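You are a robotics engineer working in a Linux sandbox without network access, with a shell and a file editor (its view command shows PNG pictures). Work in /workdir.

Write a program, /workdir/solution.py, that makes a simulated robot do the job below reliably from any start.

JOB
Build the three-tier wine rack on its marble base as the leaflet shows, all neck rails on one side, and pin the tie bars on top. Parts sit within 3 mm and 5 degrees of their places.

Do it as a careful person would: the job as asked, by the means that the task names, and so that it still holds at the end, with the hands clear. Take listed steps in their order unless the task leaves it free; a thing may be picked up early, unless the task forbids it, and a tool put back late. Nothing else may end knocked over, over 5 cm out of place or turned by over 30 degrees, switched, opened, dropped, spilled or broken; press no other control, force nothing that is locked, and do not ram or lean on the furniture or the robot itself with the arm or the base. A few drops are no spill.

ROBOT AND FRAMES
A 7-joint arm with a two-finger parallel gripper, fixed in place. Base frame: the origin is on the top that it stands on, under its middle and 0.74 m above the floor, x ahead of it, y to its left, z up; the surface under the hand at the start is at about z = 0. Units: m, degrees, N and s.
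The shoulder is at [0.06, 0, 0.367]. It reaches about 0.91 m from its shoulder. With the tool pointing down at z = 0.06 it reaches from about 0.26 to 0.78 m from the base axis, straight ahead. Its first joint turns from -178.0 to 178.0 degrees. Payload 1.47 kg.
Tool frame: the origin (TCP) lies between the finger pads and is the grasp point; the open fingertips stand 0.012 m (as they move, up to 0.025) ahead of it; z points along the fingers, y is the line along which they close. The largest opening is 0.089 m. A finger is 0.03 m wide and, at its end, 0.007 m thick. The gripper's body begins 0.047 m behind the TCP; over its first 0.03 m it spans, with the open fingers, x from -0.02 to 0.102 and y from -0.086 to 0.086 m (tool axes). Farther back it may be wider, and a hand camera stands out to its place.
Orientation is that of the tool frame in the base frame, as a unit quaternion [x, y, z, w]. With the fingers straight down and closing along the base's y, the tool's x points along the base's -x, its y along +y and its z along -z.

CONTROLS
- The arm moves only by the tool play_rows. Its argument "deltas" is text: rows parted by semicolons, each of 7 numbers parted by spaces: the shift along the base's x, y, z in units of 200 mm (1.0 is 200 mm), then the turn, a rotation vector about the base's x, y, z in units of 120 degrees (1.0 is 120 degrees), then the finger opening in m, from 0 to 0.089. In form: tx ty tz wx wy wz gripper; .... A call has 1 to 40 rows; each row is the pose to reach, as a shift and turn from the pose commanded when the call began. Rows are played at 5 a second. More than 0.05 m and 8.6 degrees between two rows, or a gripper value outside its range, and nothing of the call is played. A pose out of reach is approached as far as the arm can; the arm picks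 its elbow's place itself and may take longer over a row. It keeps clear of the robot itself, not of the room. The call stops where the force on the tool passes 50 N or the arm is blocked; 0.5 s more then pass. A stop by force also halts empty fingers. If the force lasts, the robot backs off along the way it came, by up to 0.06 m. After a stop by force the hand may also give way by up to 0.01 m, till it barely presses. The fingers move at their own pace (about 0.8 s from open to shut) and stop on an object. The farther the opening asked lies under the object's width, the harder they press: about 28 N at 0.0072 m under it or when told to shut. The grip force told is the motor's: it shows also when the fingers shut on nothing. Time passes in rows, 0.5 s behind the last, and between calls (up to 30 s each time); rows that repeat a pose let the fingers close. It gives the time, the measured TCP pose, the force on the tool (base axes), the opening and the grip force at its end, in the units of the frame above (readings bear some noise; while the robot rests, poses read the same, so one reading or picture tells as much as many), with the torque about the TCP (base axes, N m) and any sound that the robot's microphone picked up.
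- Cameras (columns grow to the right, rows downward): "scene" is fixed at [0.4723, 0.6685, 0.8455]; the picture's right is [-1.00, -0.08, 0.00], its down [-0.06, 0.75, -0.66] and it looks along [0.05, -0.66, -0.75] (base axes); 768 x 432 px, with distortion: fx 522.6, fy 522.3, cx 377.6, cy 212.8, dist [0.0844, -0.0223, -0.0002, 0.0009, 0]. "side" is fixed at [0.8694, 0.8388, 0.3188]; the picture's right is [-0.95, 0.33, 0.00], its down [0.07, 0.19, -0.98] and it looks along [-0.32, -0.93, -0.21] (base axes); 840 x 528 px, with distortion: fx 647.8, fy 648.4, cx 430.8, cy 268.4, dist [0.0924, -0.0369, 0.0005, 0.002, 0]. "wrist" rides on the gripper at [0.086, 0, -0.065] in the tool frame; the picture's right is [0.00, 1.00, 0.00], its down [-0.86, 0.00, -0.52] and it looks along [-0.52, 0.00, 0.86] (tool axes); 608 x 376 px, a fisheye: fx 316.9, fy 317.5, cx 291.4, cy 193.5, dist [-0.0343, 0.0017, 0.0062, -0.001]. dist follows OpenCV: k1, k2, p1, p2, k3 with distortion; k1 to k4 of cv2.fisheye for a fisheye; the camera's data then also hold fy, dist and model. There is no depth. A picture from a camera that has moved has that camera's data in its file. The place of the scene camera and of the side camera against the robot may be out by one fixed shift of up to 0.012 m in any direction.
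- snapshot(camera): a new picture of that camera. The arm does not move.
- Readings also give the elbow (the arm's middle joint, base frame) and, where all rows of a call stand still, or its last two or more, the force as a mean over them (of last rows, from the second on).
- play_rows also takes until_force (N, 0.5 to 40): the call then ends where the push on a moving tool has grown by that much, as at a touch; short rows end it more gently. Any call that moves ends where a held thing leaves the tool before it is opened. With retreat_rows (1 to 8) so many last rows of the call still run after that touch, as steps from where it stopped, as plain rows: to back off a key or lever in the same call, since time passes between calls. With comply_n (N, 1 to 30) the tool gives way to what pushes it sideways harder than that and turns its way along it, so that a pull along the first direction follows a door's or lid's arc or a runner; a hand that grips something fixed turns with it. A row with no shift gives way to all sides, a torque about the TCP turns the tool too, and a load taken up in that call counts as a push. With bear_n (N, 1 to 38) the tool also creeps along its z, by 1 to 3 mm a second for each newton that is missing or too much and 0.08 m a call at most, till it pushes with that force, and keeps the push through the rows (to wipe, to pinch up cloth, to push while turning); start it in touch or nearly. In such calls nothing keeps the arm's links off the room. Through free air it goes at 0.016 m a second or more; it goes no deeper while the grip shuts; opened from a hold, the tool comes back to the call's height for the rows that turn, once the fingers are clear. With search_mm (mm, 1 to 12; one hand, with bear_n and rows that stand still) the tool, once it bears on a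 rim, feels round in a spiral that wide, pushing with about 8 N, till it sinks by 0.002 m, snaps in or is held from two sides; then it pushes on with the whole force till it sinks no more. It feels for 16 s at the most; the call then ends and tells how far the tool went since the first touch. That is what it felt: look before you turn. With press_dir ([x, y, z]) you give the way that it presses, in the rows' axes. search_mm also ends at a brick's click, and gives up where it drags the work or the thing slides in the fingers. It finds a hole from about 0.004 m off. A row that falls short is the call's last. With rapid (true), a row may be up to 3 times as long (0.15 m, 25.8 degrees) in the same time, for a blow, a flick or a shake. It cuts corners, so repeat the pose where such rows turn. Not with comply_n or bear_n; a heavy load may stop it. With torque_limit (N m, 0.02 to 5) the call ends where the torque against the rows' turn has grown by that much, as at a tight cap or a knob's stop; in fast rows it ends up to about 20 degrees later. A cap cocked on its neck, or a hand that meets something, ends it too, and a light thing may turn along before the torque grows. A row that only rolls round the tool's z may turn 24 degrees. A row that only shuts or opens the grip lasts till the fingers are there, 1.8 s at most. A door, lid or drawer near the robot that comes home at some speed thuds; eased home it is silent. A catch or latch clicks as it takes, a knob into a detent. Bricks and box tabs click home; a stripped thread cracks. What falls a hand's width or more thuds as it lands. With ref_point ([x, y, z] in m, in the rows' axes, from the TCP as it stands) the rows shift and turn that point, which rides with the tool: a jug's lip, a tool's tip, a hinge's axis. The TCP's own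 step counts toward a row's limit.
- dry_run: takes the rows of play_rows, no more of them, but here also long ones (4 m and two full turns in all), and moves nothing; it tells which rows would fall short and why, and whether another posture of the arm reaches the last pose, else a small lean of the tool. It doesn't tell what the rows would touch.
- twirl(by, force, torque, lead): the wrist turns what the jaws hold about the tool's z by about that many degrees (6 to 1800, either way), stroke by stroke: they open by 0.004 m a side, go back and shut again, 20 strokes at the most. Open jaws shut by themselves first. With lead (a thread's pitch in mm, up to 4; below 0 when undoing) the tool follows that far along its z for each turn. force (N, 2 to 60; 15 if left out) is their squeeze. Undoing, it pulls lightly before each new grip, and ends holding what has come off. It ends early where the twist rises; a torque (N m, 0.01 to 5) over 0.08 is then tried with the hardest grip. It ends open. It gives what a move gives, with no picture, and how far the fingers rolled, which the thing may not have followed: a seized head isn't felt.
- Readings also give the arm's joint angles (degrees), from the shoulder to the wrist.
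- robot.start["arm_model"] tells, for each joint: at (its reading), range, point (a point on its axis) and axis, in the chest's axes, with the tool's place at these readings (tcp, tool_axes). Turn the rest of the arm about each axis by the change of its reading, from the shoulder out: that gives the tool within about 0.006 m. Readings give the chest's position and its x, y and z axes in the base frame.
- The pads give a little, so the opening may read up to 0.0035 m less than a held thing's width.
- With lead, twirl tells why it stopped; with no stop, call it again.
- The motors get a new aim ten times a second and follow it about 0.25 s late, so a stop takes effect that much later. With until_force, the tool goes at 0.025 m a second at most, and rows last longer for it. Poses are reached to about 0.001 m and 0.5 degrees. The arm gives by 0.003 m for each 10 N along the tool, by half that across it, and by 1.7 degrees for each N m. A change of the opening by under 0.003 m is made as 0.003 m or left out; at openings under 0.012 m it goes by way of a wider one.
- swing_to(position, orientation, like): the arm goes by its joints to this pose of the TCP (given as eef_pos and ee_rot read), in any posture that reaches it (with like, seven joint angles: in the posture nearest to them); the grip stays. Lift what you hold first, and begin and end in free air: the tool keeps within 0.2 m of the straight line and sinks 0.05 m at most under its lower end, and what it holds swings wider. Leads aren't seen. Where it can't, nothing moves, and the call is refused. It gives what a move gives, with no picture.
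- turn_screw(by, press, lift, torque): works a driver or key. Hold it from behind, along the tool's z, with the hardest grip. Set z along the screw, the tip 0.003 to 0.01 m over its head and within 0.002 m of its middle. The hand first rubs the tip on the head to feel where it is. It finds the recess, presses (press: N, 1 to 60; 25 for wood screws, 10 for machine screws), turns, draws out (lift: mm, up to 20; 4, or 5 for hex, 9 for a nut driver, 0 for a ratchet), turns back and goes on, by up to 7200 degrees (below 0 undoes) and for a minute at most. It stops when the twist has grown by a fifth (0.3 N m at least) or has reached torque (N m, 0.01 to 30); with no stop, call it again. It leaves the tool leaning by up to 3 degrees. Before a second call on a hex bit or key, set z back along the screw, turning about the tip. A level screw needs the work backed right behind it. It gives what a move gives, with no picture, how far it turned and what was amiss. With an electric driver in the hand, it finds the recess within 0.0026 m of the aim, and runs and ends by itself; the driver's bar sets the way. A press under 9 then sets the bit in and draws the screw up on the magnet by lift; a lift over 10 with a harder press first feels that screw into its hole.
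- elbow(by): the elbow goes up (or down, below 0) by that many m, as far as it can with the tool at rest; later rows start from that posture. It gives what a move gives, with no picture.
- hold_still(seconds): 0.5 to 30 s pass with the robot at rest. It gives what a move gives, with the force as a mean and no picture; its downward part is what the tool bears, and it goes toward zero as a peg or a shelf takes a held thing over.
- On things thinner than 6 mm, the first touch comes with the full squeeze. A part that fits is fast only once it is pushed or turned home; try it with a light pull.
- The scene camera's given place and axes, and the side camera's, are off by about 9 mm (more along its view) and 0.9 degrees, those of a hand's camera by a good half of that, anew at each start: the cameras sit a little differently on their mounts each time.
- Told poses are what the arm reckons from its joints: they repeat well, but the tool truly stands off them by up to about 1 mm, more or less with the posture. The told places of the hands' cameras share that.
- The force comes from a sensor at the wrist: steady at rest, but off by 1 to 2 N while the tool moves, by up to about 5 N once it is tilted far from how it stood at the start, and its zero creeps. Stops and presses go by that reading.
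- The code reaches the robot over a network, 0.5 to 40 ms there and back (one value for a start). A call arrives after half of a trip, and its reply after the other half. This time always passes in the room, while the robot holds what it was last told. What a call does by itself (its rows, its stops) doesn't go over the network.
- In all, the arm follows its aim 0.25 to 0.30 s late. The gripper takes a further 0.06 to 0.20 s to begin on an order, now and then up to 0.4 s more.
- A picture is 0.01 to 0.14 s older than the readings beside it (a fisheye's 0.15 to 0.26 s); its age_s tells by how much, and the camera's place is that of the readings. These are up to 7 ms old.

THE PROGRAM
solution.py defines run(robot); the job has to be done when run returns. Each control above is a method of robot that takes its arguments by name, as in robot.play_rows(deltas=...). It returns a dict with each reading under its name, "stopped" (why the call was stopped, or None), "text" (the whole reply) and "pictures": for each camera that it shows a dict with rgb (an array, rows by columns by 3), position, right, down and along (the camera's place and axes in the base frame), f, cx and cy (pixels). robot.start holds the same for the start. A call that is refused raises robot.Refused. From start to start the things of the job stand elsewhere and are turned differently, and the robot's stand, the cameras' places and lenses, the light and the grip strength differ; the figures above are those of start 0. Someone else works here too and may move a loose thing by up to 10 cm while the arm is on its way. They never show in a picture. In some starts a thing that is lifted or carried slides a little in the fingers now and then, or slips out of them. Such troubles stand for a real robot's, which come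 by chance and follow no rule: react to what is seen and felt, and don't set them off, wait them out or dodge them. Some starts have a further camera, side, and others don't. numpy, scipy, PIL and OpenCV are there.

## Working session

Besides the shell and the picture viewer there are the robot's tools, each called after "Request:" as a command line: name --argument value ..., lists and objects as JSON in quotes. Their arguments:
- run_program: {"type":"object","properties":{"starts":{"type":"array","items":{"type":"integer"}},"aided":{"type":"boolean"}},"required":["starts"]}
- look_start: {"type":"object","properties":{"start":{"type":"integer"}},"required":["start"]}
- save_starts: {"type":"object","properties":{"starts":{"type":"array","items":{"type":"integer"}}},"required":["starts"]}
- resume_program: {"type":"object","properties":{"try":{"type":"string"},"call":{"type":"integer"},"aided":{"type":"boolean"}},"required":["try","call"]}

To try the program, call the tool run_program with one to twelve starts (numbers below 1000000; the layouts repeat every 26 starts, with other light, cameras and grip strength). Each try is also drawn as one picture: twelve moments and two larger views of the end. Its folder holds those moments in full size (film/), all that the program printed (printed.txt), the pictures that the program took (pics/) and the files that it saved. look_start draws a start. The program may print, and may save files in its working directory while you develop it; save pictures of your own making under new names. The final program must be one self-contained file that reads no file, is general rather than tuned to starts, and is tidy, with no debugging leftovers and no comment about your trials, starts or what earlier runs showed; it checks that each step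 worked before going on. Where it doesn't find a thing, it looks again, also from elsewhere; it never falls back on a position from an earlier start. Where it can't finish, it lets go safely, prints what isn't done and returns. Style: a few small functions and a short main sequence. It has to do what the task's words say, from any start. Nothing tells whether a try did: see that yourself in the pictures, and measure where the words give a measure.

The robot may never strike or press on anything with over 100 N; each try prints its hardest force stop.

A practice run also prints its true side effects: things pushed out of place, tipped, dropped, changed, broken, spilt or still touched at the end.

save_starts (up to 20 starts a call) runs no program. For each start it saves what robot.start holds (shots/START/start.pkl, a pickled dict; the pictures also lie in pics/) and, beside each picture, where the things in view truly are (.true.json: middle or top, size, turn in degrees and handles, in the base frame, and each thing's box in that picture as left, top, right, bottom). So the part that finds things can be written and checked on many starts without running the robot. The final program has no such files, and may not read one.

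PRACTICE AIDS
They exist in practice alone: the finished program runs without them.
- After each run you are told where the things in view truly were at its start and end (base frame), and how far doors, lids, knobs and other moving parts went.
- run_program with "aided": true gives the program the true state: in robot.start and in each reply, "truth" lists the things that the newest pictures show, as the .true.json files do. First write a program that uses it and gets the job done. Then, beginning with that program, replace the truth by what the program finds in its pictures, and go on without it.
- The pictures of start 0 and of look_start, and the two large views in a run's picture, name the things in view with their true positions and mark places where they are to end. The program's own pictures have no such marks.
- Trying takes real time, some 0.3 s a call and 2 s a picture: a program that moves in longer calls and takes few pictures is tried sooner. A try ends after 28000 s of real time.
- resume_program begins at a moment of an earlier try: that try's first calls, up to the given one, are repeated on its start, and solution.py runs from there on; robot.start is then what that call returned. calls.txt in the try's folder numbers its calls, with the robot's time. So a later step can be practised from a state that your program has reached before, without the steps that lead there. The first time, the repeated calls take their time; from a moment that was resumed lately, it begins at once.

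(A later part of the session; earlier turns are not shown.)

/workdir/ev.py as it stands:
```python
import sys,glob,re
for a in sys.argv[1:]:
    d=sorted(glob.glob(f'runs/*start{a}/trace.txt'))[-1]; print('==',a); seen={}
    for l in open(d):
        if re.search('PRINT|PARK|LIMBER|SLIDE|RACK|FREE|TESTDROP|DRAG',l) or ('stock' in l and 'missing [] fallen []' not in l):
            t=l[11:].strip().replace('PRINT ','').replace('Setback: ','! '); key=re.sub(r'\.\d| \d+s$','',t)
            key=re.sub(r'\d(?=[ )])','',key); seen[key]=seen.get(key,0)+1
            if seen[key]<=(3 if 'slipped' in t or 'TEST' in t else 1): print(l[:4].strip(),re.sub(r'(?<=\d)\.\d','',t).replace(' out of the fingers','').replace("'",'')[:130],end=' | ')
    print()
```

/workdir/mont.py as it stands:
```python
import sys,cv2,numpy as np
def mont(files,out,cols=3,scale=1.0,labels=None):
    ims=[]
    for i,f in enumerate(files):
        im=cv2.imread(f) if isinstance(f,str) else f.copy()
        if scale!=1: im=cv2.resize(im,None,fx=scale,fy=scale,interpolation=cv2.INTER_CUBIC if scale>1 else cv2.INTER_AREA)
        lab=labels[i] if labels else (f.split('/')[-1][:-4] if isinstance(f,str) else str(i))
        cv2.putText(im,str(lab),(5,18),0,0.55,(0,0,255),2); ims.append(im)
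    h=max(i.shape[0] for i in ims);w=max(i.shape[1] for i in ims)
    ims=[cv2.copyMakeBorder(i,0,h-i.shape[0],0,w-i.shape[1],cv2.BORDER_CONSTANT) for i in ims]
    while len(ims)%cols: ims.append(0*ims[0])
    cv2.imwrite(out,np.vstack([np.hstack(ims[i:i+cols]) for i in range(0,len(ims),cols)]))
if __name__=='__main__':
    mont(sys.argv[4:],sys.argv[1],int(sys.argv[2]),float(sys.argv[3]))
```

```bash
cd /workdir && cat src/g_job.py src/z_dev.py
```

```text
# ---------------------------------------------------------------- looking round

NEAR_RING, FAR_RING = (0.40, 0.38, 12), (0.52, 0.40, 42)  # the tool's radius, height and outward lean
WRIST_RING, SHOULDER_RING = (0.46, 0.45, 45), (0.42, 0.50, -10)  # where these joints swing round with little sway


def on_ring(bearing, radius, height, lean, twist=0, back=0.0):
    return from_polar(bearing, radius, height, twist) @ shift([back, 0, 0]) @ turn(1, lean)


def table_share(views, bearing, radii):
    """The share of these places along a bearing where some view shows the table."""
    places = np.array([from_polar(bearing, radius, 0, 0)[:3, 3] for radius in radii])
    pixels = [view.project(places) for view in views]
    return np.mean(np.any([v.in_sight(p) & (v.likeness('table', p) > 0.5) for v, p in zip(views, pixels)], 0))


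def first_views(arm):
    """Views from high up to both sides, as far as the table goes."""
    middle = np.clip(polar(arm.pose)[0], -110, 90)
    arm.unwind(on_ring(middle, *SHOULDER_RING))
    with suppress(Cramped):
        arm.swing(on_ring(middle, *NEAR_RING))
    arm.move(on_ring(middle, *NEAR_RING))
    views = [arm.look()]
    for end in (118, -135):
        for bearing in np.linspace(middle, end, int(abs(end - middle) / 35) + 2)[1:]:
            if table_share(views, bearing, np.linspace(0.25, 0.55, 16)) < 0.15:
                break
            arm.move(on_ring(bearing, *NEAR_RING), step=0.04)
            arm.raise_elbow()
            views.append(arm.look())
    return views


class Scout:
    """Takes the arm about without touching anything and keeps the scene up to date."""

    def __init__(self, arm):
        self.arm, self.scene = arm, None

    def obstacles(self):
        return Obstacles(self.scene.room, self.scene.others(self.arm.load))

    def carried(self):
        arm = self.arm
        return apply(inv(arm.grip), arm.load.kind.rings.reshape(-1, 3)) if arm.load else NO_LOAD

    def room_at(self, pose):
        return self.obstacles().clearance(pose, WIDE_OPEN, self.carried()) if strain(pose) < np.inf else 0

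    def try_travel(self, pose):
        """Heads for the pose; returns whether the arm got there in a good posture."""
        arm = self.arm
        with suppress(Cramped):
            arm.play(transit(arm.aim, pose, self.obstacles(), max(arm.opening, arm.jaws), self.carried()) + [pose] * 3)
            arm.raise_elbow()
            return not arm.wrist_flipped
        return False

    def travel(self, pose):
        if not self.try_travel(pose):
            self.limber_up()
            if not self.try_travel(pose):
                raise Cramped('the arm cannot get there')

    def limber_up(self):
        """Brings the arm back into its usual posture, high up where there is room to swing."""
        arm = self.arm
        for bearing in polar(arm.aim)[0] + np.array(sorted(range(-120, 121, 20), key=abs)):
            if min(self.room_at(on_ring(bearing, radius, 0.42, 30)) for radius in (0.46, 0.62)) > 0.07:
                start = on_ring(bearing, *WRIST_RING if arm.wrist_flipped else SHOULDER_RING)
                self.try_travel(start)
                if apart(arm.pose, start)[0] < 0.06:
                    with suppress(Cramped):
                        return arm.swing(on_ring(bearing, 0.5, 0.42, 30))
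        raise Cramped('the arm cannot be unwound')

    def view_from(self, poses):
        """A list with the view from the first of these poses that is free, if there is one."""
        for pose in map(at_ease, poses):
            if self.room_at(pose) > 0.03:
                self.travel(pose)
                if self.arm.jaws < WIDE_OPEN:
                    self.arm.set_jaws(WIDE_OPEN)
                return [self.arm.look()]
        return []

    def ring_views(self, ring):
        """Views along the table's whole width at the distance that this ring looks at."""
        (radius, height, lean), room, bearings = ring, self.scene.room, np.arange(-130, 116, 5)
        places = np.array([from_polar(bearing, radius + lean / 200, 0, 0)[:3, 3] for bearing in bearings])
        bearings = bearings[room.read(room.edge, places) > 0.03]
        groups = np.array_split(bearings, len(bearings) // 7 + 1) if len(bearings) else []
        return [view for group in groups
                for view in self.view_from(on_ring(group.mean(), radius - back, height, lean) for back in (0, 0.1))]

    def close_views(self, centre):
        """Views of a place from three sides."""
        bearing, radius = polar(shift(centre))[:2]
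        heights = (0.24, 0.3, 0.36, 0.42) if centre[2] < 0.18 else (0.42, 0.38)
        return [view for twist in np.array([110, 0, -110]) * np.copysign(1, polar(self.arm.aim)[3])
                for view in self.view_from(on_ring(bearing, radius, z, 10, twist, 0.05) for z in heights)]

    def survey(self):
        """Finds the base, the room and the parts."""
        views = first_views(self.arm)
        self.scene = scene = Scene(views)
        views += self.ring_views(FAR_RING) + self.close_views(scene.base.middle)
        scene.calibrate(views, FROM_AFAR)
        if match(views, scene.base) < GOOD_MATCH[BASE]:
            raise Setback('the marble base is not seen clearly')
        scene.room = Room(views, scene.base)
        scene.take_stock(views, *WHOLE_TABLE)
        scene.calibrate(views, (3, 2, 2))
        if any(map(scene.missing, NEEDED)):
            self.search([*scene.spare(HOLDER), scene.base][0].middle)
        scene.room.account_for(scene.loose)

    def search(self, centre):
        """Looks round a place, and over the whole table if anything is still not accounted for."""
        views = self.close_views(centre)
        if views:
            self.scene.take_stock(views, centre, 0.36)
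        if any(map(self.scene.missing, NEEDED)):
            self.scene.take_stock(views + self.ring_views(NEAR_RING) + self.ring_views(FAR_RING), *WHOLE_TABLE)

    def glance(self):
        """A view in which the things near the hand are still in their places."""
        view = self.arm.look()
        for thing in (self.scene.base, *self.scene.loose):
            near = length((thing.points - self.arm.pose[:3, 3]) * FLAT).min() < 0.2
            if near and thing is not self.arm.load and is_gone(view, thing):
                raise Lost(f'the {thing.kind.name} is not where it was', thing)
        return view


# ---------------------------------------------------------------- building

FEEL_ROUND = [np.zeros(3)] * 2 + [0.0025 * turn(2, angle)[:3, 0] for angle in (0, 180, 90, 270)]
PRESS = np.array([-0.0006, 0, -0.002])  # outward, sideways, up: the arm yields outward as it presses down


class Builder(Scout):
    """Moves the parts."""
    has_room = False

    def pick(self, thing, plan):
        arm, name = self.arm, thing.kind.name
        self.travel(way_out(thing, thing.pose @ plan.grip, plan.swerve)[-1])
        arm.set_jaws(plan.opening)
        seen, score = locate([self.glance()], thing, ON_TABLE / 4, trust=1)
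        if score < 0.4 or length(seen.points - thing.points).max() > 0.006:
            raise Lost(f'the {name} is not where it was', thing)
        thing.pose = seen.pose
        way = way_out(thing, thing.pose @ plan.grip, plan.swerve)
        try:
            if arm.move(*way[::-1], step=0.005, until_force=6):
                arm.set_jaws(0)
            if abs(arm.opening - width(thing.kind, plan.grip)) > 0.003:
                arm.set_jaws(plan.opening)
                raise Lost(f'the {name} could not be gripped', thing)
            arm.load, arm.grip = thing, plan.grip
            arm.move(*way[1:])
        except Setback:
            self.scene.room.failed_grasps.append(way[0])
            arm.move(*[pose for pose in way[:-1] if pose[2, 3] > arm.pose[2, 3]], way[-1])
            raise

    def check_grip(self, view):
        """Notes it if the load has slid between the pads."""
        arm, axes = self.arm, self.arm.pose[:3, :3]
        seen, score = locate([view], arm.load, SLIGHTLY, FROM_AFAR)
        if score > 0.42 and length((seen.points - arm.load.points) @ axes[:, ::2]).mean() > 0.0025:
            between_pads = np.kron(np.eye(2), axes) * [0.01, 0.001, 0.01, 0, 0.1, 0]
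            arm.load.pose = locate([view], arm.load, between_pads, FROM_AFAR)[0].pose
            arm.grip = inv(arm.load.pose) @ arm.pose

    def sight_goal(self, view, support, goal):
        """The goal as its support stands in the view, drawn a little toward the ideal so that the rack stays plumb."""
        seen = measure([view], support, ON_TABLE / 20) @ goal if support else goal
        return shift(np.clip((goal - seen)[:3, 3] / 2, -0.0007, 0.0007)) @ seen

    def place(self, goal, support):
        """Seats the load at the goal, on these things or else on the table, and lets go."""
        arm, kind = self.arm, self.arm.load.kind
        goal = best_place(kind, goal, arm.grip, self.obstacles())[1]
        if goal is None:
            raise Setback(f'the {kind.name} cannot be set down as it is held')
        self.travel(shift(HOVER * UP) @ goal @ arm.grip)
        for offset in FEEL_ROUND:
            view = self.glance()
            self.check_grip(view)
            seat = shift(offset) @ self.sight_goal(view, support, goal) @ arm.grip
            arm.move(shift(0.034 * UP) @ seat)
            arm.move(seat, shift(apply(turn(2, polar(seat)[0]), PRESS)) @ seat, step=0.002, until_force=15)
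            if arm.pose[2, 3] < seat[2, 3] + 0.0055:
                return self.let_go()
            arm.move(shift(HOVER * UP) @ seat)
        raise Lost(f'the {kind.name} does not go home', Thing(kind, goal))

    def let_go(self):
        arm, thing = self.arm, self.arm.load
        arm.move(arm.pose)
        arm.load = None
        arm.set_jaws(width(thing.kind, arm.grip) + RELEASE)
        rise = thing.points[:, 2].max() + 0.01 - arm_balls(arm.pose, arm.opening)[:, 2].min()
        arm.move(shift(min(rise, HOVER) * UP) @ arm.aim)

    def set_down(self, place):
        """Leaves the load at a place on the table or in the holder."""
        thing, in_holder = self.arm.load, any(apart(place, socket)[0] < MM for socket in self.scene.free_sockets())
        self.place(place, self.scene.spare(HOLDER) if in_holder else [])
        thing.pose = place

    def free_hand(self):
        """Sets the load down at a good place, or else on whatever lies below it."""
        arm, kind, obstacles = self.arm, self.arm.load.kind, self.obstacles()
        places = self.scene.standing_places(kind) + self.scene.parking_places(kind, fallen_postures(kind)[0])
        for place in islice((place for place in places if best_place(kind, place, arm.grip, obstacles)[0] < np.inf), 3):
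            with suppress(Setback):
                self.set_down(place)
            if not arm.load:
                return
        arm.move(shift(-arm.pose[2, 3] * UP) @ arm.aim, step=0.005, until_force=4)
        self.let_go()

    def park(self, thing):
        """Brings a thing to where it is easier to take; returns whether there was a way."""
        plan = self.scene.plan_parking(thing)
        if plan:
            self.pick(thing, plan)
            self.set_down(plan.goal)
        return bool(plan)

    def drag(self, thing):
        """Draws a thing that the jaws cannot get round toward the open; returns whether there was a way."""
        arm, stroke = self.arm, plan_drag(self.scene.room, thing, self.scene.others(thing))
        if stroke:
            start, end = stroke
            arm.set_jaws(0)
            self.travel(shift(HOVER * UP) @ start)
            if arm.move(shift(0.004 * UP) @ start, step=0.004, until_force=6):
                arm.play([start] * 3 + route(stroke, 0.004), bear_n=4, press_dir=[0, 0, -1])
            arm.aim = arm.pose
            arm.move(shift(HOVER * UP) @ arm.pose)
            self.scene.loose.remove(thing)
            self.search(end[:3, 3] * FLAT)
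        return bool(stroke)

    def disentangle(self, things):
        """Parks one of these things or else a neighbour that is in their way; returns whether there was a way."""
        neighbours = [other for thing in things for other in self.scene.near(thing, 0.03)]
        return any(map(self.park, dict.fromkeys([*things, *neighbours])))

    def take_down(self):
        """Takes the last part off the rack again; returns whether there was a way."""
        self.scene.loose.append(copy(self.scene.built.pop()))
        return self.park(self.scene.loose[-1])

    def make_room(self):
        """Rights the parts that have fallen and moves away those that the finished tiers would hem in."""
        scene, strokes_left = self.scene, 6
        for _ in range(40):
            parts = sorted((thing for thing in scene.loose if thing.kind is not HOLDER), key=lambda t: -t.middle[2])
            awkward = [thing for thing in parts if scene.cost_later(thing) >= AWKWARD]
            if self.disentangle(awkward):
                continue
            stranded = [thing for thing in awkward if scene.cost_later(thing, np.inf) == np.inf]
            if strokes_left and any(map(self.drag, stranded)):
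                strokes_left -= 1
            elif any(map(scene.is_barred_by_rack, stranded)) and self.take_down():
                strokes_left += 1
            else:
                break
        self.has_room = True

    def fetch(self, part):
        """Takes up a thing to serve as this part, first of all one that is or would be in the rack's way."""
        scene = self.scene
        for _ in range(6):
            things = scene.near(part, 0.01) or scene.spare(part.kind)
            plans = {thing: plan_move(scene.room, thing, [part.pose], scene.others(thing), OFF_CENTRE)
                     for thing in things if thing.kind is part.kind}
            if any(plans.values()):
                thing = min(filter(plans.get, plans), key=lambda t: plans[t].cost - 0.9 * scene.cost_later(t))
                return self.pick(thing, plans[thing])
            if not self.disentangle(things):
                break
        raise Setback(f'there is no {part.kind.name} that can be taken')

    def add_part(self):
        """Builds in the next part and looks whether it sits in its place."""
        scene = self.scene
        if len(scene.built) >= 2 and not self.has_room:
            self.make_room()
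        for part in scene.to_build()[:1]:
            self.fetch(part)
            thing = self.arm.load
            self.place(part.pose, [scene.base, *scene.built])
            scene.loose.remove(thing)
            scene.built.append(part)
            if not is_in_place([self.arm.look()], part):
                raise Lost(f'the {part.kind.name} is not seen in its place', part)

    def inspect(self):
        """Looks the whole rack over from above, which leaves the hand clear of it."""
        self.scene.check_rack(self.close_views(self.scene.base.middle + 0.25 * UP))

    def recover(self, trouble):
        """Empties the hand and finds out how things stand after a setback."""
        lost = trouble.thing if isinstance(trouble, Lost) else self.scene.base
        self.scene.loose, self.has_room = [thing for thing in self.scene.loose if thing is not lost], False
        if isinstance(trouble, Cramped):
            self.limber_up()
        if self.arm.load:
            self.free_hand()
        self.search(lost.middle)

    def persist(self, step):
        """Does a step, and tries it afresh after a setback."""
        trouble = None
        for _ in range(7):
            try:
                if trouble and self.scene:
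                    self.recover(trouble)
                return step()
            except Setback as setback:
                trouble = setback
                print(f'Setback: {trouble}.')
        raise Stuck(str(trouble))


def run(robot):
    builder = Builder(Arm(robot))
    try:
        builder.persist(builder.survey)
        for _ in range(3):
            for _ in builder.scene.to_build():
                builder.persist(builder.add_part)
            builder.persist(builder.inspect)
            if not builder.scene.to_build():
                print('The wine rack is built and pinned.')
                return
        raise Stuck('parts do not stay in their places')
    except Stuck as reason:
        with suppress(Setback):
            if builder.arm.load:
                builder.free_hand()
        left = [part.kind.name for part in builder.scene.to_build()] if builder.scene else ['everything']
        print(f'Not done, because {reason}. Still to be fitted: {", ".join(left)}.')




# ================================================================ development harness
import pickle as _pickle, time as _time, traceback as _tb, builtins as _bi
_S = dict(n=0, clock=0, builder=None, depth=0, views=[], last=None)
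_LOG, _TXT = [], []
def _say(*a): _TXT.append('%4d %6.1f ' % (_S['n'], _S['clock']) + ' '.join(str(x) for x in a))
def print(*a): _say('PRINT', *a)
def _mm(v): return '(' + ' '.join('%.1f' % x for x in np.asarray(v) * 1000) + ')'
def _state():
    b = _S['builder']; sc = getattr(b, 'scene', None)
    if sc is None: return []
    return [(t.kind.name, t.pose.copy(), 'held' if t is b.arm.load else 'loose' if t in sc.loose else 'built') for t in sc.others()]
class _Robot:
    def __init__(s, robot): s.r, s.start, s.Refused = robot, robot.start, robot.Refused
    def __getattr__(s, name):
        def call(**kw):
            _S['n'] += 1
            if _S['n'] > 1400: raise RuntimeError('too many calls')
            r = getattr(s.r, name)(**kw)
            if name != 'snapshot':
                _S['clock'], _S['last'] = r['clock'], r
                d = {k: v for k, v in r.items() if k not in ('text', 'pictures', 'truth', 'chest axes', 'chest position')}
                _LOG.append(('call', _S['n'], name, kw, d))
                short = [k for k in r if k.startswith('out of reach')] if name != 'elbow' else []
                if r['stopped'] or short or r.get('heard') or kw.get('until_force', 0) > 6:
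                    _say('  ', name, kw.get('until_force', ''), (r['stopped'] or '')[:30], short or '', r.get('heard', ''), _mm(r['eef_pos']), 'F', r['contact_force'], 'T', r['torque'], 'g', r['opening'], r['joint angles'] if short else '')
            return r
        return call
def _wrap(owner, name, before=None, after=None):
    old = getattr(owner, name) if owner else globals()[name]
    def new(*a, **k):
        memo = before(*a, **k) if before else None
        out = old(*a, **k)
        if after: after(memo, out, *a, **k)
        return out
    setattr(owner, name, new) if owner else globals().__setitem__(name, new)
def _pic(memo, p, arm):
    q = {k: v for k, v in p.items() if k != 'rgb'}
    q['jpg'] = cv2.imencode('.jpg', p['rgb'][..., ::-1], [cv2.IMWRITE_JPEG_QUALITY, 93, cv2.IMWRITE_JPEG_SAMPLING_FACTOR, cv2.IMWRITE_JPEG_SAMPLING_FACTOR_444])[1].tobytes()
    _LOG.append(('pic', _S['n'], q, arm.pose.copy(), arm.opening, arm.camera.mount.copy() if hasattr(arm, 'camera') else np.eye(4), _state()))
_wrap(Arm, 'picture', None, _pic)
_match = match
def _fit0(views, groups, *a, **k):
    if len(views) == 1: return groups[0][0].pose.copy(), groups[0][0].middle, _match(views, groups[0][0])
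def _fit1(memo, out, views, groups, *a, **k):
    if memo:
        t = groups[0][0]; R = views[0].tool[:3, :3]
        _say('   fit', t.kind.name, 'HELD' if t is _S['builder'].arm.load else '', _mm((t.middle - memo[1]) @ R), np.round(Rotation.from_matrix(t.pose[:3, :3] @ memo[0][:3, :3].T).as_rotvec(degrees=True) @ R, 1), 'm %.2f>%.2f' % (memo[2], _match(views, t)))
_wrap(None, 'fit', _fit0, _fit1)
_wrap(Scout, '__init__', lambda s, *a: _S.update(builder=s))
def _plan(p): return 'cost %.2f pitch %d tip %s open %.3f aside %s' % (p.cost, np.degrees(np.arccos(np.clip(-p.grip[2, 2], -1, 1))).round(), _mm(apply(p.grip, UP * FINGERTIP)), p.opening, [_mm(x) for x in p.swerve[-1:]])
_wrap(Builder, 'pick', lambda s, t, p: _say(' pick', t.kind.name, _mm(t.middle), 'up %.2f' % t.pose[2, 2], _plan(p), 'az %d r %.2f z %.2f tw %d' % tuple(polar(t.pose @ p.grip)[:4])))
_wrap(Builder, 'place', lambda s, *a: _say(' place'))
_wrap(Builder, 'park', lambda s, t: _say(' PARK', t.kind.name, _mm(t.middle)))
_wrap(Builder, 'fetch', lambda s, p: _say('INSTALL', s.scene.rack.index(p), p.kind.name, 'cpu %d' % _time.process_time()))
_wrap(Builder, 'let_go', lambda s: _say('   let go; on base', _mm(apply(inv(s.scene.base.pose), s.arm.load.middle)), 'gave', _mm((s.arm.pose - s.arm.aim)[:3, 3] @ s.arm.pose[:3, :3])))
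_wrap(Scene, 'take_stock', lambda *a: _time.process_time(), lambda t, o, s, v, *a: _say(' stock', len(v), 'views; missing', [k.name for k in NEEDED if s.missing(k)], 'fallen', [(x.kind.name, _mm(x.middle)) for x in s.loose if not x.upright], '%.0fs' % (_time.process_time() - t)))
_wrap(Scene, 'calibrate', None, lambda m, o, s, v, *a: _say(' mount', _mm(v[0].camera.mount[:3, 3]), np.round(Rotation.from_matrix(v[0].camera.mount[:3, :3]).as_rotvec(degrees=True), 2), 'base', _mm(s.base.middle), 'm %.2f' % _match(v, s.base)))
_wrap(Scout, 'limber_up', lambda s: _say(' LIMBER', s.arm.joints), lambda m, o, s: _say('   now', s.arm.joints))
_wrap(Builder, 'check_grip', lambda s, v: s.arm.grip, lambda m, o, s, v: m is s.arm.grip or _say(' SLIDE', _mm((inv(s.arm.grip) @ m)[:3, 3]), '%.1f deg' % apart(m, s.arm.grip)[1]))
_wrap(Builder, 'free_hand', lambda s: s.arm.load and _say(' FREE HAND'))
_wrap(Scene, 'check_rack', lambda s, v: len(s.built), lambda m, o, s, v: m == len(s.built) or _say(' RACK', m, '->', [s.rack.index(p) for p in s.built]))
_wrap(None, 'plan_drag', None, lambda m, o, r, t, *a: _say(' DRAG', t.kind.name, _mm(t.middle), o and (_mm((o[1] - o[0])[:3, 3]), np.round(polar(o[0]), 2).tolist())))
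_wrap(Builder, 'take_down', lambda s: _say(' PRINT take down', len(s.scene.built)))
_STRESS = {}
def _drop(s, goal, support):
    rng = _S.setdefault('rng', np.random.default_rng(int(abs(s.scene.base.middle[0]) * 1e7)))
    thing, arm = s.arm.load, s.arm
    if _S.get('drops', 0) < _STRESS.get('most', 0) and rng.random() < _STRESS.get(thing.kind.name, 0):
        _S['drops'] = _S.get('drops', 0) + 1
        end = shift(HOVER * UP) @ best_place(thing.kind, goal, arm.grip, s.obstacles())[1] @ arm.grip
        rows = transit(arm.aim, end, s.obstacles(), arm.opening, s.carried())
        rows = rows[:max(1, int(len(rows) * rng.uniform(*_STRESS.get('share', (0.1, 0.9)))))]
        arm.play(rows + rows[-1:])
        _say(' TESTDROP', thing.kind.name, 'b', _mm(apply(inv(s.scene.base.pose), thing.middle)))
        arm.jaws = arm.opening + 0.006
        try: arm.play([shift(rng.normal(0, 0.004, 3) * FLAT + 0.005 * UP) @ arm.aim] * 2); arm.set_jaws(0)
        finally: arm.jaws = 0
_wrap(Builder, 'place', _drop)
_run = run
def run(robot):
    try:
        _run(_Robot(robot))
    except Exception:
        _say('PRINT CRASH', _tb.format_exc()[-700:])
    sc = getattr(_S['builder'], 'scene', None)
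    room = sc and {k: v.pose if isinstance(v, Thing) else np.float16(v) for k, v in vars(sc.room).items()}
    _pickle.dump(dict(log=_LOG, room=room, end=_state()), open('log.pkl', 'wb'))
    open('trace.txt', 'w').write('\n'.join(_TXT) + '\n')
    _bi.print('built', sc and len(sc.built), 'calls', _S['n'], 'setbacks', sum('Setback' in t for t in _TXT), 'CRASH' * any('CRASH' in t for t in _TXT))
```

```bash
cd /workdir && python3 ev.py 266 267 269 271 2>&1; cat mc/s0.txt | tail -8
```

```text
== 266
49 TESTDROP neck rail b (22 -82 99) | 51 ! the neck rail slipped. | 60 stock 3 views; missing [neck rail] fallen [] 6s | 79 stock 11 views; missing [neck rail] fallen [] 19s | 112 SLIDE (0 -0 3) 6 deg | 116 SLIDE (2 -0 -0) 6 deg | 120 SLIDE (4 0 -0) 8 deg | 131 ! the belly rail does not go home. | 131 FREE HAND | 169 stock 11 views; missing [] fallen [(neck rail, (522 -301 30))] 21s | 169 PARK neck rail (522 -301 30) | 200 PARK neck rail (110 -477 20) | 210 TESTDROP neck rail b (-30 104 190) | 212 ! the neck rail slipped. | 219 stock 3 views; missing [] fallen [(neck rail, (280 -313 11))] 7s | 219 PARK neck rail (280 -313 11) | 236 PARK neck rail (9 -477 118) | 256 PARK tie bar (158 -91 7) | 256 DRAG tie bar (158 -91 7) ((58 -15 0), [-386, 03, 04, 943, 05, 02]) | 264 ! out of reach, approached as far as the arm can. | 264 LIMBER [49, 52, -65, 161, 70, 64, -146] | 278 DRAG tie bar (158 -91 7) ((58 -15 0), [-386, 03, 04, 942, 05, 02]) | 283 LIMBER [-70, 13, 24, 167, -12, 30, -88] | 297 DRAG tie bar (158 -91 7) ((58 -15 0), [-388, 03, 04, 943, 05, 02]) | 301 LIMBER [-17, 13, -18, 167, 15, 31, -107] | 313 DRAG tie bar (158 -91 7) ((58 -15 0), [-388, 03, 04, 942, 05, 02]) | 317 LIMBER [-16, 13, -19, 167, 16, 30, -108] | 329 DRAG tie bar (158 -91 7) ((58 -15 0), [-384, 03, 04, 943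, 05, 02]) | 336 LIMBER [64, 90, -69, 159, 86, 101, -152] | 350 DRAG tie bar (158 -91 7) ((58 -15 0), [-385, 03, 04, 942, 05, 02]) | 354 Not done, because out of reach, approached as far as the arm can. Still to be fitted: post, post, post, post, neck rail, belly rai | 
== 267
48 ! the neck rail could not be gripped. | 87 PARK tie bar (415 -30 7) | 101 PARK tie bar (187 -61 7) | 125 TESTDROP post b (-117 -6 140) | 127 ! the post slipped. | 136 stock 3 views; missing [] fallen [(post, (216 -224 11))] 2s | 136 PARK post (216 -224 11) | 145 ! the post could not be gripped. | 250 Not done, because the post could not be gripped. Still to be fitted: post, post, post, post, neck rail, belly rail, post, post, po | 
== 269
44 TESTDROP neck rail b (-22 -28 94) | 46 ! the neck rail slipped. | 53 stock 3 views; missing [] fallen [(neck rail, (571 125 31))] 6s | 61 TESTDROP neck rail b (104 -103 102) | 63 ! the neck rail slipped. | 78 TESTDROP neck rail b (13 25 90) | 80 ! the neck rail slipped. | 104 PARK neck rail (572 125 31) | 133 PARK belly rail (817 299 20) | 149 PARK belly rail (827 217 20) | 169 PARK neck rail (453 354 11) | 190 PARK neck rail (414 -393 118) | 201 ! out of reach, approached as far as the arm can. | 201 LIMBER [-76, -3, 26, 119, -173, -18, 173] | 246 ! the arm cannot be unwound. | 246 LIMBER [21, -17, 36, 115, -148, -37, 150] | 275 LIMBER [-47, -15, 28, 114, -156, -35, 158] | 330 LIMBER [57, -18, 38, 115, -145, -38, 148] | 367 LIMBER [-166, -15, 27, 114, -157, -35, 158] | 395 LIMBER [-52, -16, 32, 115, -152, -36, 154] | 450 FREE HAND | 451 LIMBER [38, -12, 58, 117, -173, -27, 151] | 480 LIMBER [-82, 34, -20, 135, -91, -53, 175] | 489 LIMBER [-45, 39, -55, 134, -89, -67, 175] | 524 Not done, because the arm cannot be unwound. Still to be fitted: post, post, post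, post, neck rail, belly rail, post, post, post,  | 
== 271
75 PARK belly rail (788 -411 20) | 92 PARK tie bar (137 -152 7) | 197 TESTDROP belly rail b (27 -149 174) | 199 ! the belly rail slipped. | 206 stock 3 views; missing [] fallen [(belly rail, (386 -333 28)), (pin, (268 -342 8))] 10s | 206 PARK belly rail (386 -333 28) | 214 ! the belly rail slipped. | 221 stock 3 views; missing [] fallen [(pin, (268 -342 8)), (belly rail, (448 -312 11))] 8s | 221 PARK belly rail (448 -312 11) | 229 ! the belly rail slipped. | 238 stock 3 views; missing [] fallen [(pin, (268 -342 8)), (belly rail, (450 -310 11))] 9s | 238 PARK belly rail (450 -310 11) | 252 PARK belly rail (640 0 11) | 273 PARK pin (268 -342 8) | 289 PARK pin (690 -0 8) | 331 stock 3 views; missing [] fallen [(belly rail, (416 -321 118))] 1s | 433 TESTDROP neck rail b (89 29 284) | 435 ! the neck rail slipped. | 442 stock 3 views; missing [] fallen [(belly rail, (416 -322 118)), (neck rail, (473 -133 31))] 9s | 442 PARK neck rail (473 -133 31) | 442 DRAG neck rail (473 -133 31) None | 442 take down 12 | 442 PARK post (507 -175 193) | 456 take down 11 | 456 PARK post (502 -65 193) | 471 take down 10 | 471 PARK post (303 -183 193) | 487 take down 9 | 487 PARK post (299 -73 193) | 503 take down 8 | 503 PARK belly rail (405 -179 142) | 518 take down 7 | 518 PARK neck rail (400 -69 142) | 541 ! the neck rail slipped. | 552 stock 3 views; missing [] fallen [(belly rail, (416 -322 118)), (neck rail, (676 -128 11))] 9s | 552 PARK neck rail (676 -128 11) | 562 SLIDE (1 0 2) 1 deg | 567 PARK neck rail (430 -509 118) | 592 ! the neck rail slipped. | 599 stock 3 views; missing [] fallen [(belly rail, (416 -322 118)), (neck rail, (535 81 11))] 9s | 599 PARK neck rail (535 81 11) | 607 TESTDROP neck rail b (177 0 180) | 616 stock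 3 views; missing [] fallen [(belly rail, (415 -321 118)), (neck rail, (602 -68 24))] 9s | 616 PARK neck rail (602 -68 24) | 626 ! the neck rail could not be gripped. | 635 stock 3 views; missing [] fallen [(belly rail, (416 -322 118)), (neck rail, (633 193 11))] 8s | 635 PARK neck rail (633 193 11) | 638 ! the neck rail is not where it was. | 647 stock 3 views; missing [] fallen [(belly rail, (416 -322 118)), (neck rail, (596 -96 14))] 7s | 647 PARK neck rail (596 -96 14) | 650 Not done, because the neck rail is not where it was. Still to be fitted: neck rail, belly rail, post, post, post, post, neck rail, | 
213 pin ok pin up0.2 z0 b(-52 139) r0.51 built16>16 moves2 r 62s
215 pin ok pin up-0.5 z1 b(141 24) r0.35 built18>15 moves6 dd 80s
228 pos ok post up-0.0 z0 b(-27 97) r0.41 built9>9 moves2 ddd 21s
229 pos ok post up-0.0 z0 b(96 92) r0.33 built10>10 moves2 dd 14s
260 pin ok pin up0.2 z0 b(28 -111) r0.44 built19>19 moves2 d 20s
265 pos ok post up-0.0 z0 b(-162 -78) r0.34 built2>2 moves2  19s
272 pos FAIL there is no clear way post up0.0 z0 b(-171 -86) r0.34
278 tie ok tie b up1.0 z0 b(153 -20) r0.58 built15>12 moves4  17s
```

```bash
cd /workdir && cat dry.py dev.py && cat common.py | head -80
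```

```text
from dev import *
class FakeArm:
    load=None; grip=None; jaws=opening=WIDE_OPEN
class Dry(Builder):
    def travel(s,pose):
        a=s.arm; rows=transit(a.aim,pose,s.obstacles(),a.opening,s.carried()); ob=s.obstacles()
        g=min(ob.clearance(x,a.opening,s.carried()) for x in rows)
        if g<0.004: s.out.append('gap%.0f'%(g*1000))
        a.aim=a.pose=pose
    def pick(s,thing,plan):
        a=s.arm; s.travel(way_out(thing,thing.pose@plan.grip,plan.swerve)[-1]); a.load,a.grip=thing,plan.grip; a.opening=width(thing.kind,plan.grip); thing.pose=a.pose@inv(a.grip)
        if plan.cost>1.5: s.out.append('%s%.1f'%(thing.kind.name[:2],plan.cost))
    def place(s,goal,support):
        a=s.arm; goal=best_place(a.load.kind,goal,a.grip,s.obstacles())[1]; s.travel(shift(HOVER*UP)@goal@a.grip); t=a.load; t.pose=goal; a.load=None; a.opening+=RELEASE
        P=goal@a.grip; rise=t.points[:,2].max()+0.01-arm_balls(P,a.opening)[:,2].min(); a.aim=a.pose=shift(min(rise,HOVER)*UP)@P
    def set_down(s,place): s.out.append('P(%s@%d)'%(s.arm.load.kind.name[:2],len(s.scene.built))); Builder.set_down(s,place)
    def drag(s,t):
        st=plan_drag(s.scene.room,t,s.scene.others(t))
        if st:
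            s.arm.opening=0; s.travel(shift(HOVER*UP)@st[0]); d=(st[1]-st[0])[:3,3]; ax=t.long_axis*FLAT; low=arm_balls(st[0],0)[:,2].min()<t.points[:,2].min()+0.006
            t.pose=shift(0.6*d if low else 0.23*d+0.77*ax*(ax@d) if t.kind.is_round else d)@t.pose; s.arm.aim=s.arm.pose=shift(HOVER*UP)@st[1]; s.out.append('rake' if low else 'drag')
        return bool(st)
def dry(sc):
    import dev; dev.is_in_place=lambda *a,**k:True
    a=FakeArm(); a.aim=a.pose=on_ring(0,*NEAR_RING); a.look=lambda:None; b=Dry(a); b.scene=sc; b.out=[]; t0=time.time()
    try:
        for _ in sc.to_build(): b.add_part()
    except Setback as e: b.out.append('FAIL %d %s'%(len(sc.built),e))
    return ' '.join(b.out)+' %.0fs'%(time.time()-t0)
def first_scene(s):
    r=Run(s); sc=r.scene(r.first)
    if s<216: sc.room=Room(r.views(2,r.first-1),sc.base)
    return sc
if __name__=='__main__':
    for s in map(int,sys.argv[1:]): print(s,s%26,dry(first_scene(s)),flush=True)
import glob
exec(''.join(open(f).read() for f in sorted(glob.glob('/workdir/src/[a-y]_*.py'))+['/workdir/common.py']))
STAND=[PLATE,PEDESTAL]; Room.failed_grasps=()
KINDS={k.name:k for k in (BASE,HOLDER,NECK,BELLY,BAR,POST,PIN)}
class Run:
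    def __init__(s,name):
        s.dir=sorted(glob.glob(f'/workdir/runs/*start{name}/log.pkl'))[-1][:-8] if isinstance(name,int) else '/workdir/runs/'+name
        s.d=pickle.load(open(s.dir+'/log.pkl','rb')); s.pics={e[1]:e for e in s.d['log'] if e[0]=='pic'}; s.calls={e[1]:e for e in s.d['log'] if e[0]=='call'}
        s.cam=Camera(s.picture(min(s.pics))); s.cam.mount=s.pics[max(s.pics)][5]
        s.first=next((n for n in s.pics if len(s.pics[n][6])>1),None)
    def picture(s,n):
        p=dict(s.pics[n][2]); p['rgb']=cv2.imdecode(np.frombuffer(p['jpg'],np.uint8),1)[...,::-1]; return p
    def near(s,n): return min(s.pics,key=lambda k:abs(k-n))
    def view(s,n):
        e=s.pics[n]; v=View(s.cam,s.picture(n),e[3],e[4]); v.crowd=[Thing(KINDS[k],p.copy()) for k,p,r in e[6]]
        v.held=next((t for t,x in zip(v.crowd,e[6]) if x[2]=='held'),None); v.n=n; return v
    def use(s,v): s.cam.crowd=lambda t:[o for o in v.crowd if o is not t]; return v
    def views(s,a,b): return [s.view(n) for n in s.pics if a<=n<=b]
    def scene(s,n=None):
        st=s.d['end'] if n is None else s.pics[s.near(n)][6]; sc=Scene.__new__(Scene); T=[(Thing(KINDS[k],p.copy()),r) for k,p,r in st]
        sc.base=T[0][0]; sc.rack=[Thing(k,p) for k,p in leaflet_order()]; sc.set_base(sc.base.pose)
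        sc.built=[min(sc.rack,key=lambda p:length(p.middle-t.middle)) for t,r in T[1:] if r=='built']; sc.loose=[t for t,r in T[1:] if r!='built']
        sc.room=Room.__new__(Room); vars(sc.room).update({k:Thing(dict(leaflet=LEAFLET,wall=WALL,sill=SILL)[k],v) if v.shape==(4,4) else np.float32(v) for k,v in s.d['room'].items()}); s.cam.crowd=lambda t:[PLATE,*sc.others(t)]
        if not hasattr(sc.room,'sill') and isinstance(getattr(sc.room,'wall',0),Thing): sc.room.wall.pose=sc.room.wall.pose@shift([-0.5,0,0])@turn(1,6)@shift([0.51,0,0]); sc.room.sill=Thing(SILL,shift(0.347*UP)@sc.room.wall.pose)
        return sc
    def show(s,ns,out='v/a.png',cols=3,scale=1,marks=True):
        ns=[s.near(n) for n in ns]; V=[s.view(n) for n in ns]; mont([draw(s.use(v),v.crowd if marks else [],scale) for v in V],out,cols,labels=ns)
import pickle,sys,time,glob
from mont import mont
KN={k.name:k for k in (BASE,NECK,BELLY,BAR)}; KN['rack post']=POST
def truth(L):
    T=[]
    for t,r in L:
        for x in r.get('truth',[]):
            th=Thing(KN[x['name']],shift([*x['centre'][:2],x['foot_top_z'][0]])@turn(2,x['yaw']))
            if not any(o.kind is th.kind and apart(o.pose,th.pose)[0]<0.01 for o in T): T.append(th)
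    return T
def draw(v,things,scale=1.5,reach=3):
    im=cv2.resize(np.uint8(np.clip(v.rgb[...,::-1],0,255)),None,fx=scale,fy=scale,interpolation=cv2.INTER_CUBIC)
    for th in things:
        e,n,P=outline(v,th); o=edges(v,th,reach)[2]
        for a,b in zip(e,o):
            x,y=np.int32((a+.5)*scale); im[y:y+1+(scale>2),x:x+1+(scale>2)]=(0,255,0) if abs(b)<1 else (0,0,255)
    return im
M=np.diag([0.01]*3+[0.02]*3)
def load(run,tags=None):
    L=pickle.load(open(f'runs/{run}/log.pkl','rb')); V=[]; cam=None
    for t,r in L:
        if 'eef_pos' in r: tool=shift(r['eef_pos'],Rotation.from_quat(r['ee_rot']).as_matrix()); g=r['opening']
        elif 'wrist' in r['pictures'] and (tags is None or t in tags):
            cam=cam or Camera(r['pictures']['wrist'])
            try: V.append(View(cam,r['pictures']['wrist'],tool,g))
            except UnboundLocalError: pass
    return L,cam,V
def mstr(m): return '%s %s'%(np.round(m[:3,3]*1000,2),np.round(np.degrees(Rotation.from_matrix(m[:3,:3]).as_rotvec()),2))
def crop(v,things,at,half=45,scale=4):
    im=draw(v,things,scale); c=np.int32(v.project(at)*scale); h=half*scale
    im=cv2.copyMakeBorder(im,h,h,h,h,cv2.BORDER_CONSTANT); c=np.clip(c,0,[607*scale,375*scale])
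    return im[c[1]:c[1]+2*h,c[0]:c[0]+2*h].copy()
def plan_view(scene,extra=(),res=0.003):
    R=scene.room; Y,X=np.meshgrid(np.arange(0.9,-0.9,-res),np.arange(1.15,-0.35,-res)); P=np.dstack([X,Y])
    im=np.zeros(X.shape+(3,),np.uint8); im[R.read(R.edge,P)>0]=(120,90,60); im[apply(inv(R.wall.pose),np.dstack([P,0*X]))[...,0]>-0.5]=(150,150,150)
    px=lambda p:np.stack([(0.9-p[...,1])/res,(1.15-p[...,0])/res],-1)
    col={LEAFLET:(255,255,255),BASE:(230,230,230),HOLDER:(130,200,220),NECK:(0,220,0),BELLY:(0,140,255),BAR:(40,40,200),POST:(0,0,0),PIN:(0,255,255)}
    cv2.rectangle(im,np.int32(px(np.array([0.137,0.217]))),np.int32(px(np.array([-0.25,-0.132]))),(60,60,60),-1)
    for t in [R.leaflet]+scene.others()+list(extra): im[paint(np.zeros(X.shape,np.uint8),px(apply(t.pose,t.kind.rings)))>0]=col[t.kind] if t not in extra else (255,0,255)
    return im
def why(sc,pose,opening,things=None):
    b=arm_balls(pose,opening); out=[(round(float((b[:,2]+0.001-b[:,3]).min()),4),'table',int((b[:,2]-b[:,3]).argmin()))]
    for t in [*STAND,sc.room.wall,sc.room.sill,sc.room.leaflet,*(things or sc.others())]:
        l=np.abs((b[:,:3]-t.middle)@t.pose[:3,:3]); h=t.kind.size/2
        d=np.hypot(np.maximum(length(l[:,:2])-h[0],0),np.maximum(l[:,2]-h[2],0)) if t.kind.is_round else length(np.maximum(l-h,0)); d=d-b[:,3]
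        out.append((round(float(d.min()),4),t.kind.name,int(d.argmin())))
    return sorted(out)[:2]
def diag(sc,t):
    from collections import Counter
    others=sc.others(t); around,ev=Obstacles(sc.room,others),Obstacles(sc.room,others+[t]); C=Counter(); best=(-1,)
    for cost,d,g in grips(t.kind):
        ok=False
        for like in (s@g for s in spins(t.kind)):
            pose=t.pose@like
            if strain(pose)==np.inf: C['strain']+=1; continue
            op=width(t.kind,g)+0.01; c=ev.clearance(pose,op); best=max(best,(round(c,4),np.round(polar(pose),2).tolist()))
            if c<0.0018: C['clear '+why(sc,pose,op)[0][1]]+=1; continue
            ok=True
        if ok: C['pick' if best_pick(t,g,around,ev) else 'way']+=1
    print(t.kind.name,np.round(t.middle,3),dict(C),best)
```

```bash
cd /workdir && ps aux | grep python | head; ls runs | tail -30; grep -n -E "pick|PARK|DRAG|PRINT|play_rows" runs/019_start266/trace.txt | sed -n 1,200p | cut -c1-200 | tail -40
```

```text
agent     6554  0.0  0.0   4320  2680 ?        S    03:20   0:00 grep python
015_start237
015_start240
015_start252
015_start253
016_start254
016_start255
016_start256
016_start257
016_start258
016_start259
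016_start260
016_start261
016_start262
016_start263
016_start264
016_start265
017_start264
018_start264
019_start266
019_start267
019_start268
019_start269
019_start270
019_start271
019_start272
019_start273
019_start274
019_start278
019_start279
019_start285
98: 169  333.8  PARK neck rail (522.4 -301.4 30.6)
99: 169  333.8  pick neck rail (522.4 -301.4 30.6) up -0.99 cost 4.52 pitch 180 tip (-0.0 -0.0 25.0) open 0.037 aside [] az -32 r 0.55 z 0.05 tw -17
119: 181  391.5    play_rows 15    (110.4 -477.4 38.6) F [-0.2, -0.1, 2.0] T [-0.08, 0.46, 0.05] g 0.022 
121: 184  395.6  pick belly rail (665.7 102.3 20.0) up 1.00 cost 0.21 pitch 0 tip (0.0 -0.0 9.7) open 0.037 aside [] az 9 r 0.61 z 0.03 tw -6
126: 196  424.0    play_rows 15    (476.6 -325.7 55.4) F [0.0, -0.2, 3.3] T [-0.01, 0.04, 0.05] g 0.022 
129: 200  428.1  PARK neck rail (110.2 -477.4 20.0)
130: 200  428.1  pick neck rail (110.2 -477.4 20.0) up -1.00 cost 4.51 pitch 135 tip (-3.5 -0.0 23.5) open 0.037 aside [] az -82 r 0.48 z 0.03 tw -91
133: 211  459.2    play_rows    thud (322.4 -353.0 214.3) F [0.6, 0.5, -0.5] T [-0.07, 0.09, 0.03] g 0.0284 
134: 212  460.8 PRINT Setback: the neck rail slipped out of the fingers.
136: 219  474.4  PARK neck rail (280.6 -313.5 11.0)
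137: 219  474.4  pick neck rail (280.6 -313.5 11.0) up 0.00 cost 6.48 pitch 90 tip (86.1 1.1 20.0) open 0.055 aside [] az -65 r 0.45 z 0.03 tw 135
141: 233  528.4    play_rows 15    (24.6 -465.1 221.7) F [1.5, 0.3, 2.0] T [-0.03, 0.11, -0.04] g 0.04 
143: 236  532.6  PARK neck rail (9.8 -477.4 118.0)
144: 236  532.6  pick neck rail (9.8 -477.4 118.0) up 0.00 cost 2.50 pitch 45 tip (12.0 -0.0 18.0) open 0.037 aside [] az -97 r 0.47 z 0.12 tw -133
148: 253  582.8    play_rows 15    (164.6 -472.9 36.1) F [1.0, 1.4, 3.2] T [0.05, 0.11, 0.12] g 0.022 
150: 256  587.2  PARK tie bar (158.7 -91.1 7.0)
151: 256  587.2  DRAG tie bar (158.7 -91.1 7.0) ('(58.0 -15.5 0.0)', [-38.56, 0.13, 0.04, 94.23, 0.05, 0.52])
152: 264  616.8    play_rows   ['out of reach, approached as far as the arm can']  (165.6 -84.6 44.1) F [0.5, 1.1, -0.7] T [-0.09, 0.08, 0.08] g 0.0 [49.2, 52.7, -65.3, 161.1, 70.2, 64.8, -146.2]
153: 264  616.8 PRINT Setback: out of reach, approached as far as the arm can.
157: 278  645.9  PARK tie bar (158.3 -91.3 7.0)
158: 278  645.9  DRAG tie bar (158.3 -91.3 7.0) ('(58.0 -15.5 0.0)', [-38.76, 0.13, 0.04, 94.22, 0.05, 0.52])
159: 283  662.0    play_rows 6  ['out of reach, approached as far as the arm can']  (165.0 -84.2 47.4) F [0.9, 0.6, -0.5] T [-0.04, 0.14, 0.1] g 0.0 [-70.3, 13.8, 24.1, 167.6, -12.5, 30.1, -88.7]
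160: 283  662.0 PRINT Setback: out of reach, approached as far as the arm can.
164: 297  689.7  PARK tie bar (158.3 -91.4 7.0)
165: 297  689.7  DRAG tie bar (158.3 -91.4 7.0) ('(58.0 -15.5 0.0)', [-38.78, 0.13, 0.04, 94.23, 0.05, 0.52])
166: 301  710.3    play_rows 6  ['out of reach, approached as far as the arm can']  (165.0 -84.9 48.2) F [0.7, 0.7, -0.3] T [-0.08, 0.08, 0.09] g 0.0 [-17.6, 13.2, -18.7, 167.2, 15.1, 31.0, -107.5]
167: 301  710.3 PRINT Setback: out of reach, approached as far as the arm can.
171: 313  736.2  PARK tie bar (158.2 -91.4 7.0)
172: 313  736.2  DRAG tie bar (158.2 -91.4 7.0) ('(58.0 -15.5 0.0)', [-38.78, 0.13, 0.04, 94.22, 0.05, 0.52])
173: 317  756.8    play_rows 6  ['out of reach, approached as far as the arm can']  (165.0 -83.7 48.0) F [0.4, 1.0, -0.5] T [-0.1, 0.08, 0.09] g 0.0 [-16.9, 13.3, -19.1, 167.4, 16.1, 30.9, -108.2]
174: 317  756.8 PRINT Setback: out of reach, approached as far as the arm can.
178: 329  783.1  PARK tie bar (158.3 -91.4 7.0)
179: 329  783.1  DRAG tie bar (158.3 -91.4 7.0) ('(58.0 -15.5 0.0)', [-38.74, 0.13, 0.04, 94.23, 0.05, 0.52])
180: 336  809.1    play_rows   ['out of reach, approached as far as the arm can']  (165.3 -84.2 43.0) F [0.4, 0.8, -0.3] T [-0.09, 0.06, 0.08] g 0.0 [64.5, 90.4, -69.3, 159.5, 86.3, 101.9, -152.5]
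181: 336  809.1 PRINT Setback: out of reach, approached as far as the arm can.
185: 350  838.6  PARK tie bar (158.3 -91.3 7.0)
186: 350  838.6  DRAG tie bar (158.3 -91.3 7.0) ('(58.0 -15.5 0.0)', [-38.75, 0.13, 0.04, 94.22, 0.05, 0.52])
187: 354  859.6    play_rows 6  ['out of reach, approached as far as the arm can']  (165.0 -84.2 47.2) F [0.7, 1.0, -0.3] T [-0.11, 0.09, 0.1] g 0.0 [-17.0, 13.2, -19.0, 167.6, 16.1, 30.3, -108.1]
188: 354  859.6 PRINT Setback: out of reach, approached as far as the arm can.
189: 354  859.6 PRINT Not done, because out of reach, approached as far as the arm can. Still to be fitted: post, post, post, post, neck rail, belly rail, post, post, post, post, neck rail, belly rail
```

```bash
cd /workdir && kill 6037; cat mc/s0.txt | cut -c1-120; (timeout 560 python3 dry.py 234 209 236 237 212 213 240 215 216 217 218 219 220 > o1.txt 2>&1 &) ; timeout 560 python3 dry.py 221 222 223 224 225 226 227 228 229 230 231 232 233 266 > o2.txt 2>&1; sleep 5; cat o1.txt o2.txt
```

```text
0 nec ok neck  up-1.0 z0 b(18 109) r0.36; pin up0.2 z0 b(-10 149) r0.31 built0>0 moves3  29s
9 pos ok post up0.0 z0 b(-144 -15) r0.32 built9>9 moves2 ddd 19s
10 pos ok post up0.0 z0 b(-89 -98) r0.42 built10>10 moves2 d 24s
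14 tie FAIL tie b up0.0 z0 b(-138 -16) r0.33 built14>14 moves0  0s
16 pin ok pin up0.2 z20 b(6 29) r0.39 built16>6 moves12 dd 195s
18 pin ok pin up0.2 z0 b(6 115) r0.34 built18>18 moves2 d 71s
19 pin ok pin up0.2 z20 b(9 14) r0.40 built19>5 moves16 dd 198s
54 pos ok post up0.0 z19 b(38 0) r0.49 built10>6 moves6  28s
61 pin ok pin up0.2 z0 b(110 116) r0.35 built17>17 moves2 d 59s
71 nec FAIL there is no clear way neck  up-1.0 z0 b(7 153) r0.48
77 nec FAIL there is no clear way neck  up0.0 z0 b(-34 189) r0.50
118 pos ok post up0.3 z0 b(138 89) r0.46 built8>8 moves1 d 27s
128 pin ok pin up0.2 z0 b(64 150) r0.55 built18>18 moves2 r 36s
139 pos ok post up-0.0 z0 b(-299 -99) r0.78 built9>6 moves5 dd 28s
149 pin ok pin up-0.5 z1 b(96 162) r0.30 built18>14 moves6 dddddddddd 649s
154 tie FAIL tie b up0.0 z0 b(-189 32) r0.21 built2>2 moves0 r 305s
172 pin ok pin up0.2 z0 b(35 -103) r0.47 built19>19 moves2 d 29s
178 pos ok post up-0.0 z0 b(-30 97) r0.36 built4>4 moves1 d 26s
187 bel ok belly up1.0 z19 b(-127 24) r0.47 built13>13 moves0 d 18s
192 pin ok pin up0.2 z0 b(-202 -83) r0.61 built18>18 moves1 r 9s
193 pin FAIL pin up0.2 z0 b(15 398) r0.14 built19>19 moves0  4s
200 pos ok post up-0.0 z19 b(-104 29) r0.58 built3>3 moves2 ddd 26s
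210 bel ok belly up-0.3 z0 b(-40 -111) r0.58 built13>13 moves2 d 16s
213 pin ok pin up0.2 z0 b(-52 139) r0.51 built16>16 moves2 r 62s
215 pin ok pin up-0.5 z1 b(141 24) r0.35 built18>15 moves6 dd 80s
228 pos ok post up-0.0 z0 b(-27 97) r0.41 built9>9 moves2 ddd 21s
229 pos ok post up-0.0 z0 b(96 92) r0.33 built10>10 moves2 dd 14s
260 pin ok pin up0.2 z0 b(28 -111) r0.44 built19>19 moves2 d 20s
265 pos ok post up-0.0 z0 b(-162 -78) r0.34 built2>2 moves2  19s
272 pos FAIL there is no clear way post up0.0 z0 b(-171 -86) r0.34
278 tie ok tie b up1.0 z0 b(153 -20) r0.58 built15>12 moves4  17s
234 0 ti1.7 64s
209 1 P(be@2) P(be@2) 80s
236 2 be1.7 P(be@2) ti1.8 71s
237 3 ti3.8 P(ti@2) ti1.7 61s
212 4 ne1.7 P(ne@2) be2.1 P(be@2) 71s
213 5 be1.5 P(ne@2) be2.0 P(be@2) be2.1 P(be@2) ti1.7 113s
240 6 drag ti1.9 ti1.8 70s
221 13 ti1.6 P(ti@2) be1.5 46s
222 14 P(be@2) ti1.7 77s
223 15 be1.8 P(be@2) 55s
224 16 ne1.5 P(be@2) be1.7 P(be@2) 95s
225 17 be1.9 P(be@2) P(ti@2) 68s
226 18 be1.9 gap3 ti2.0 79s
```

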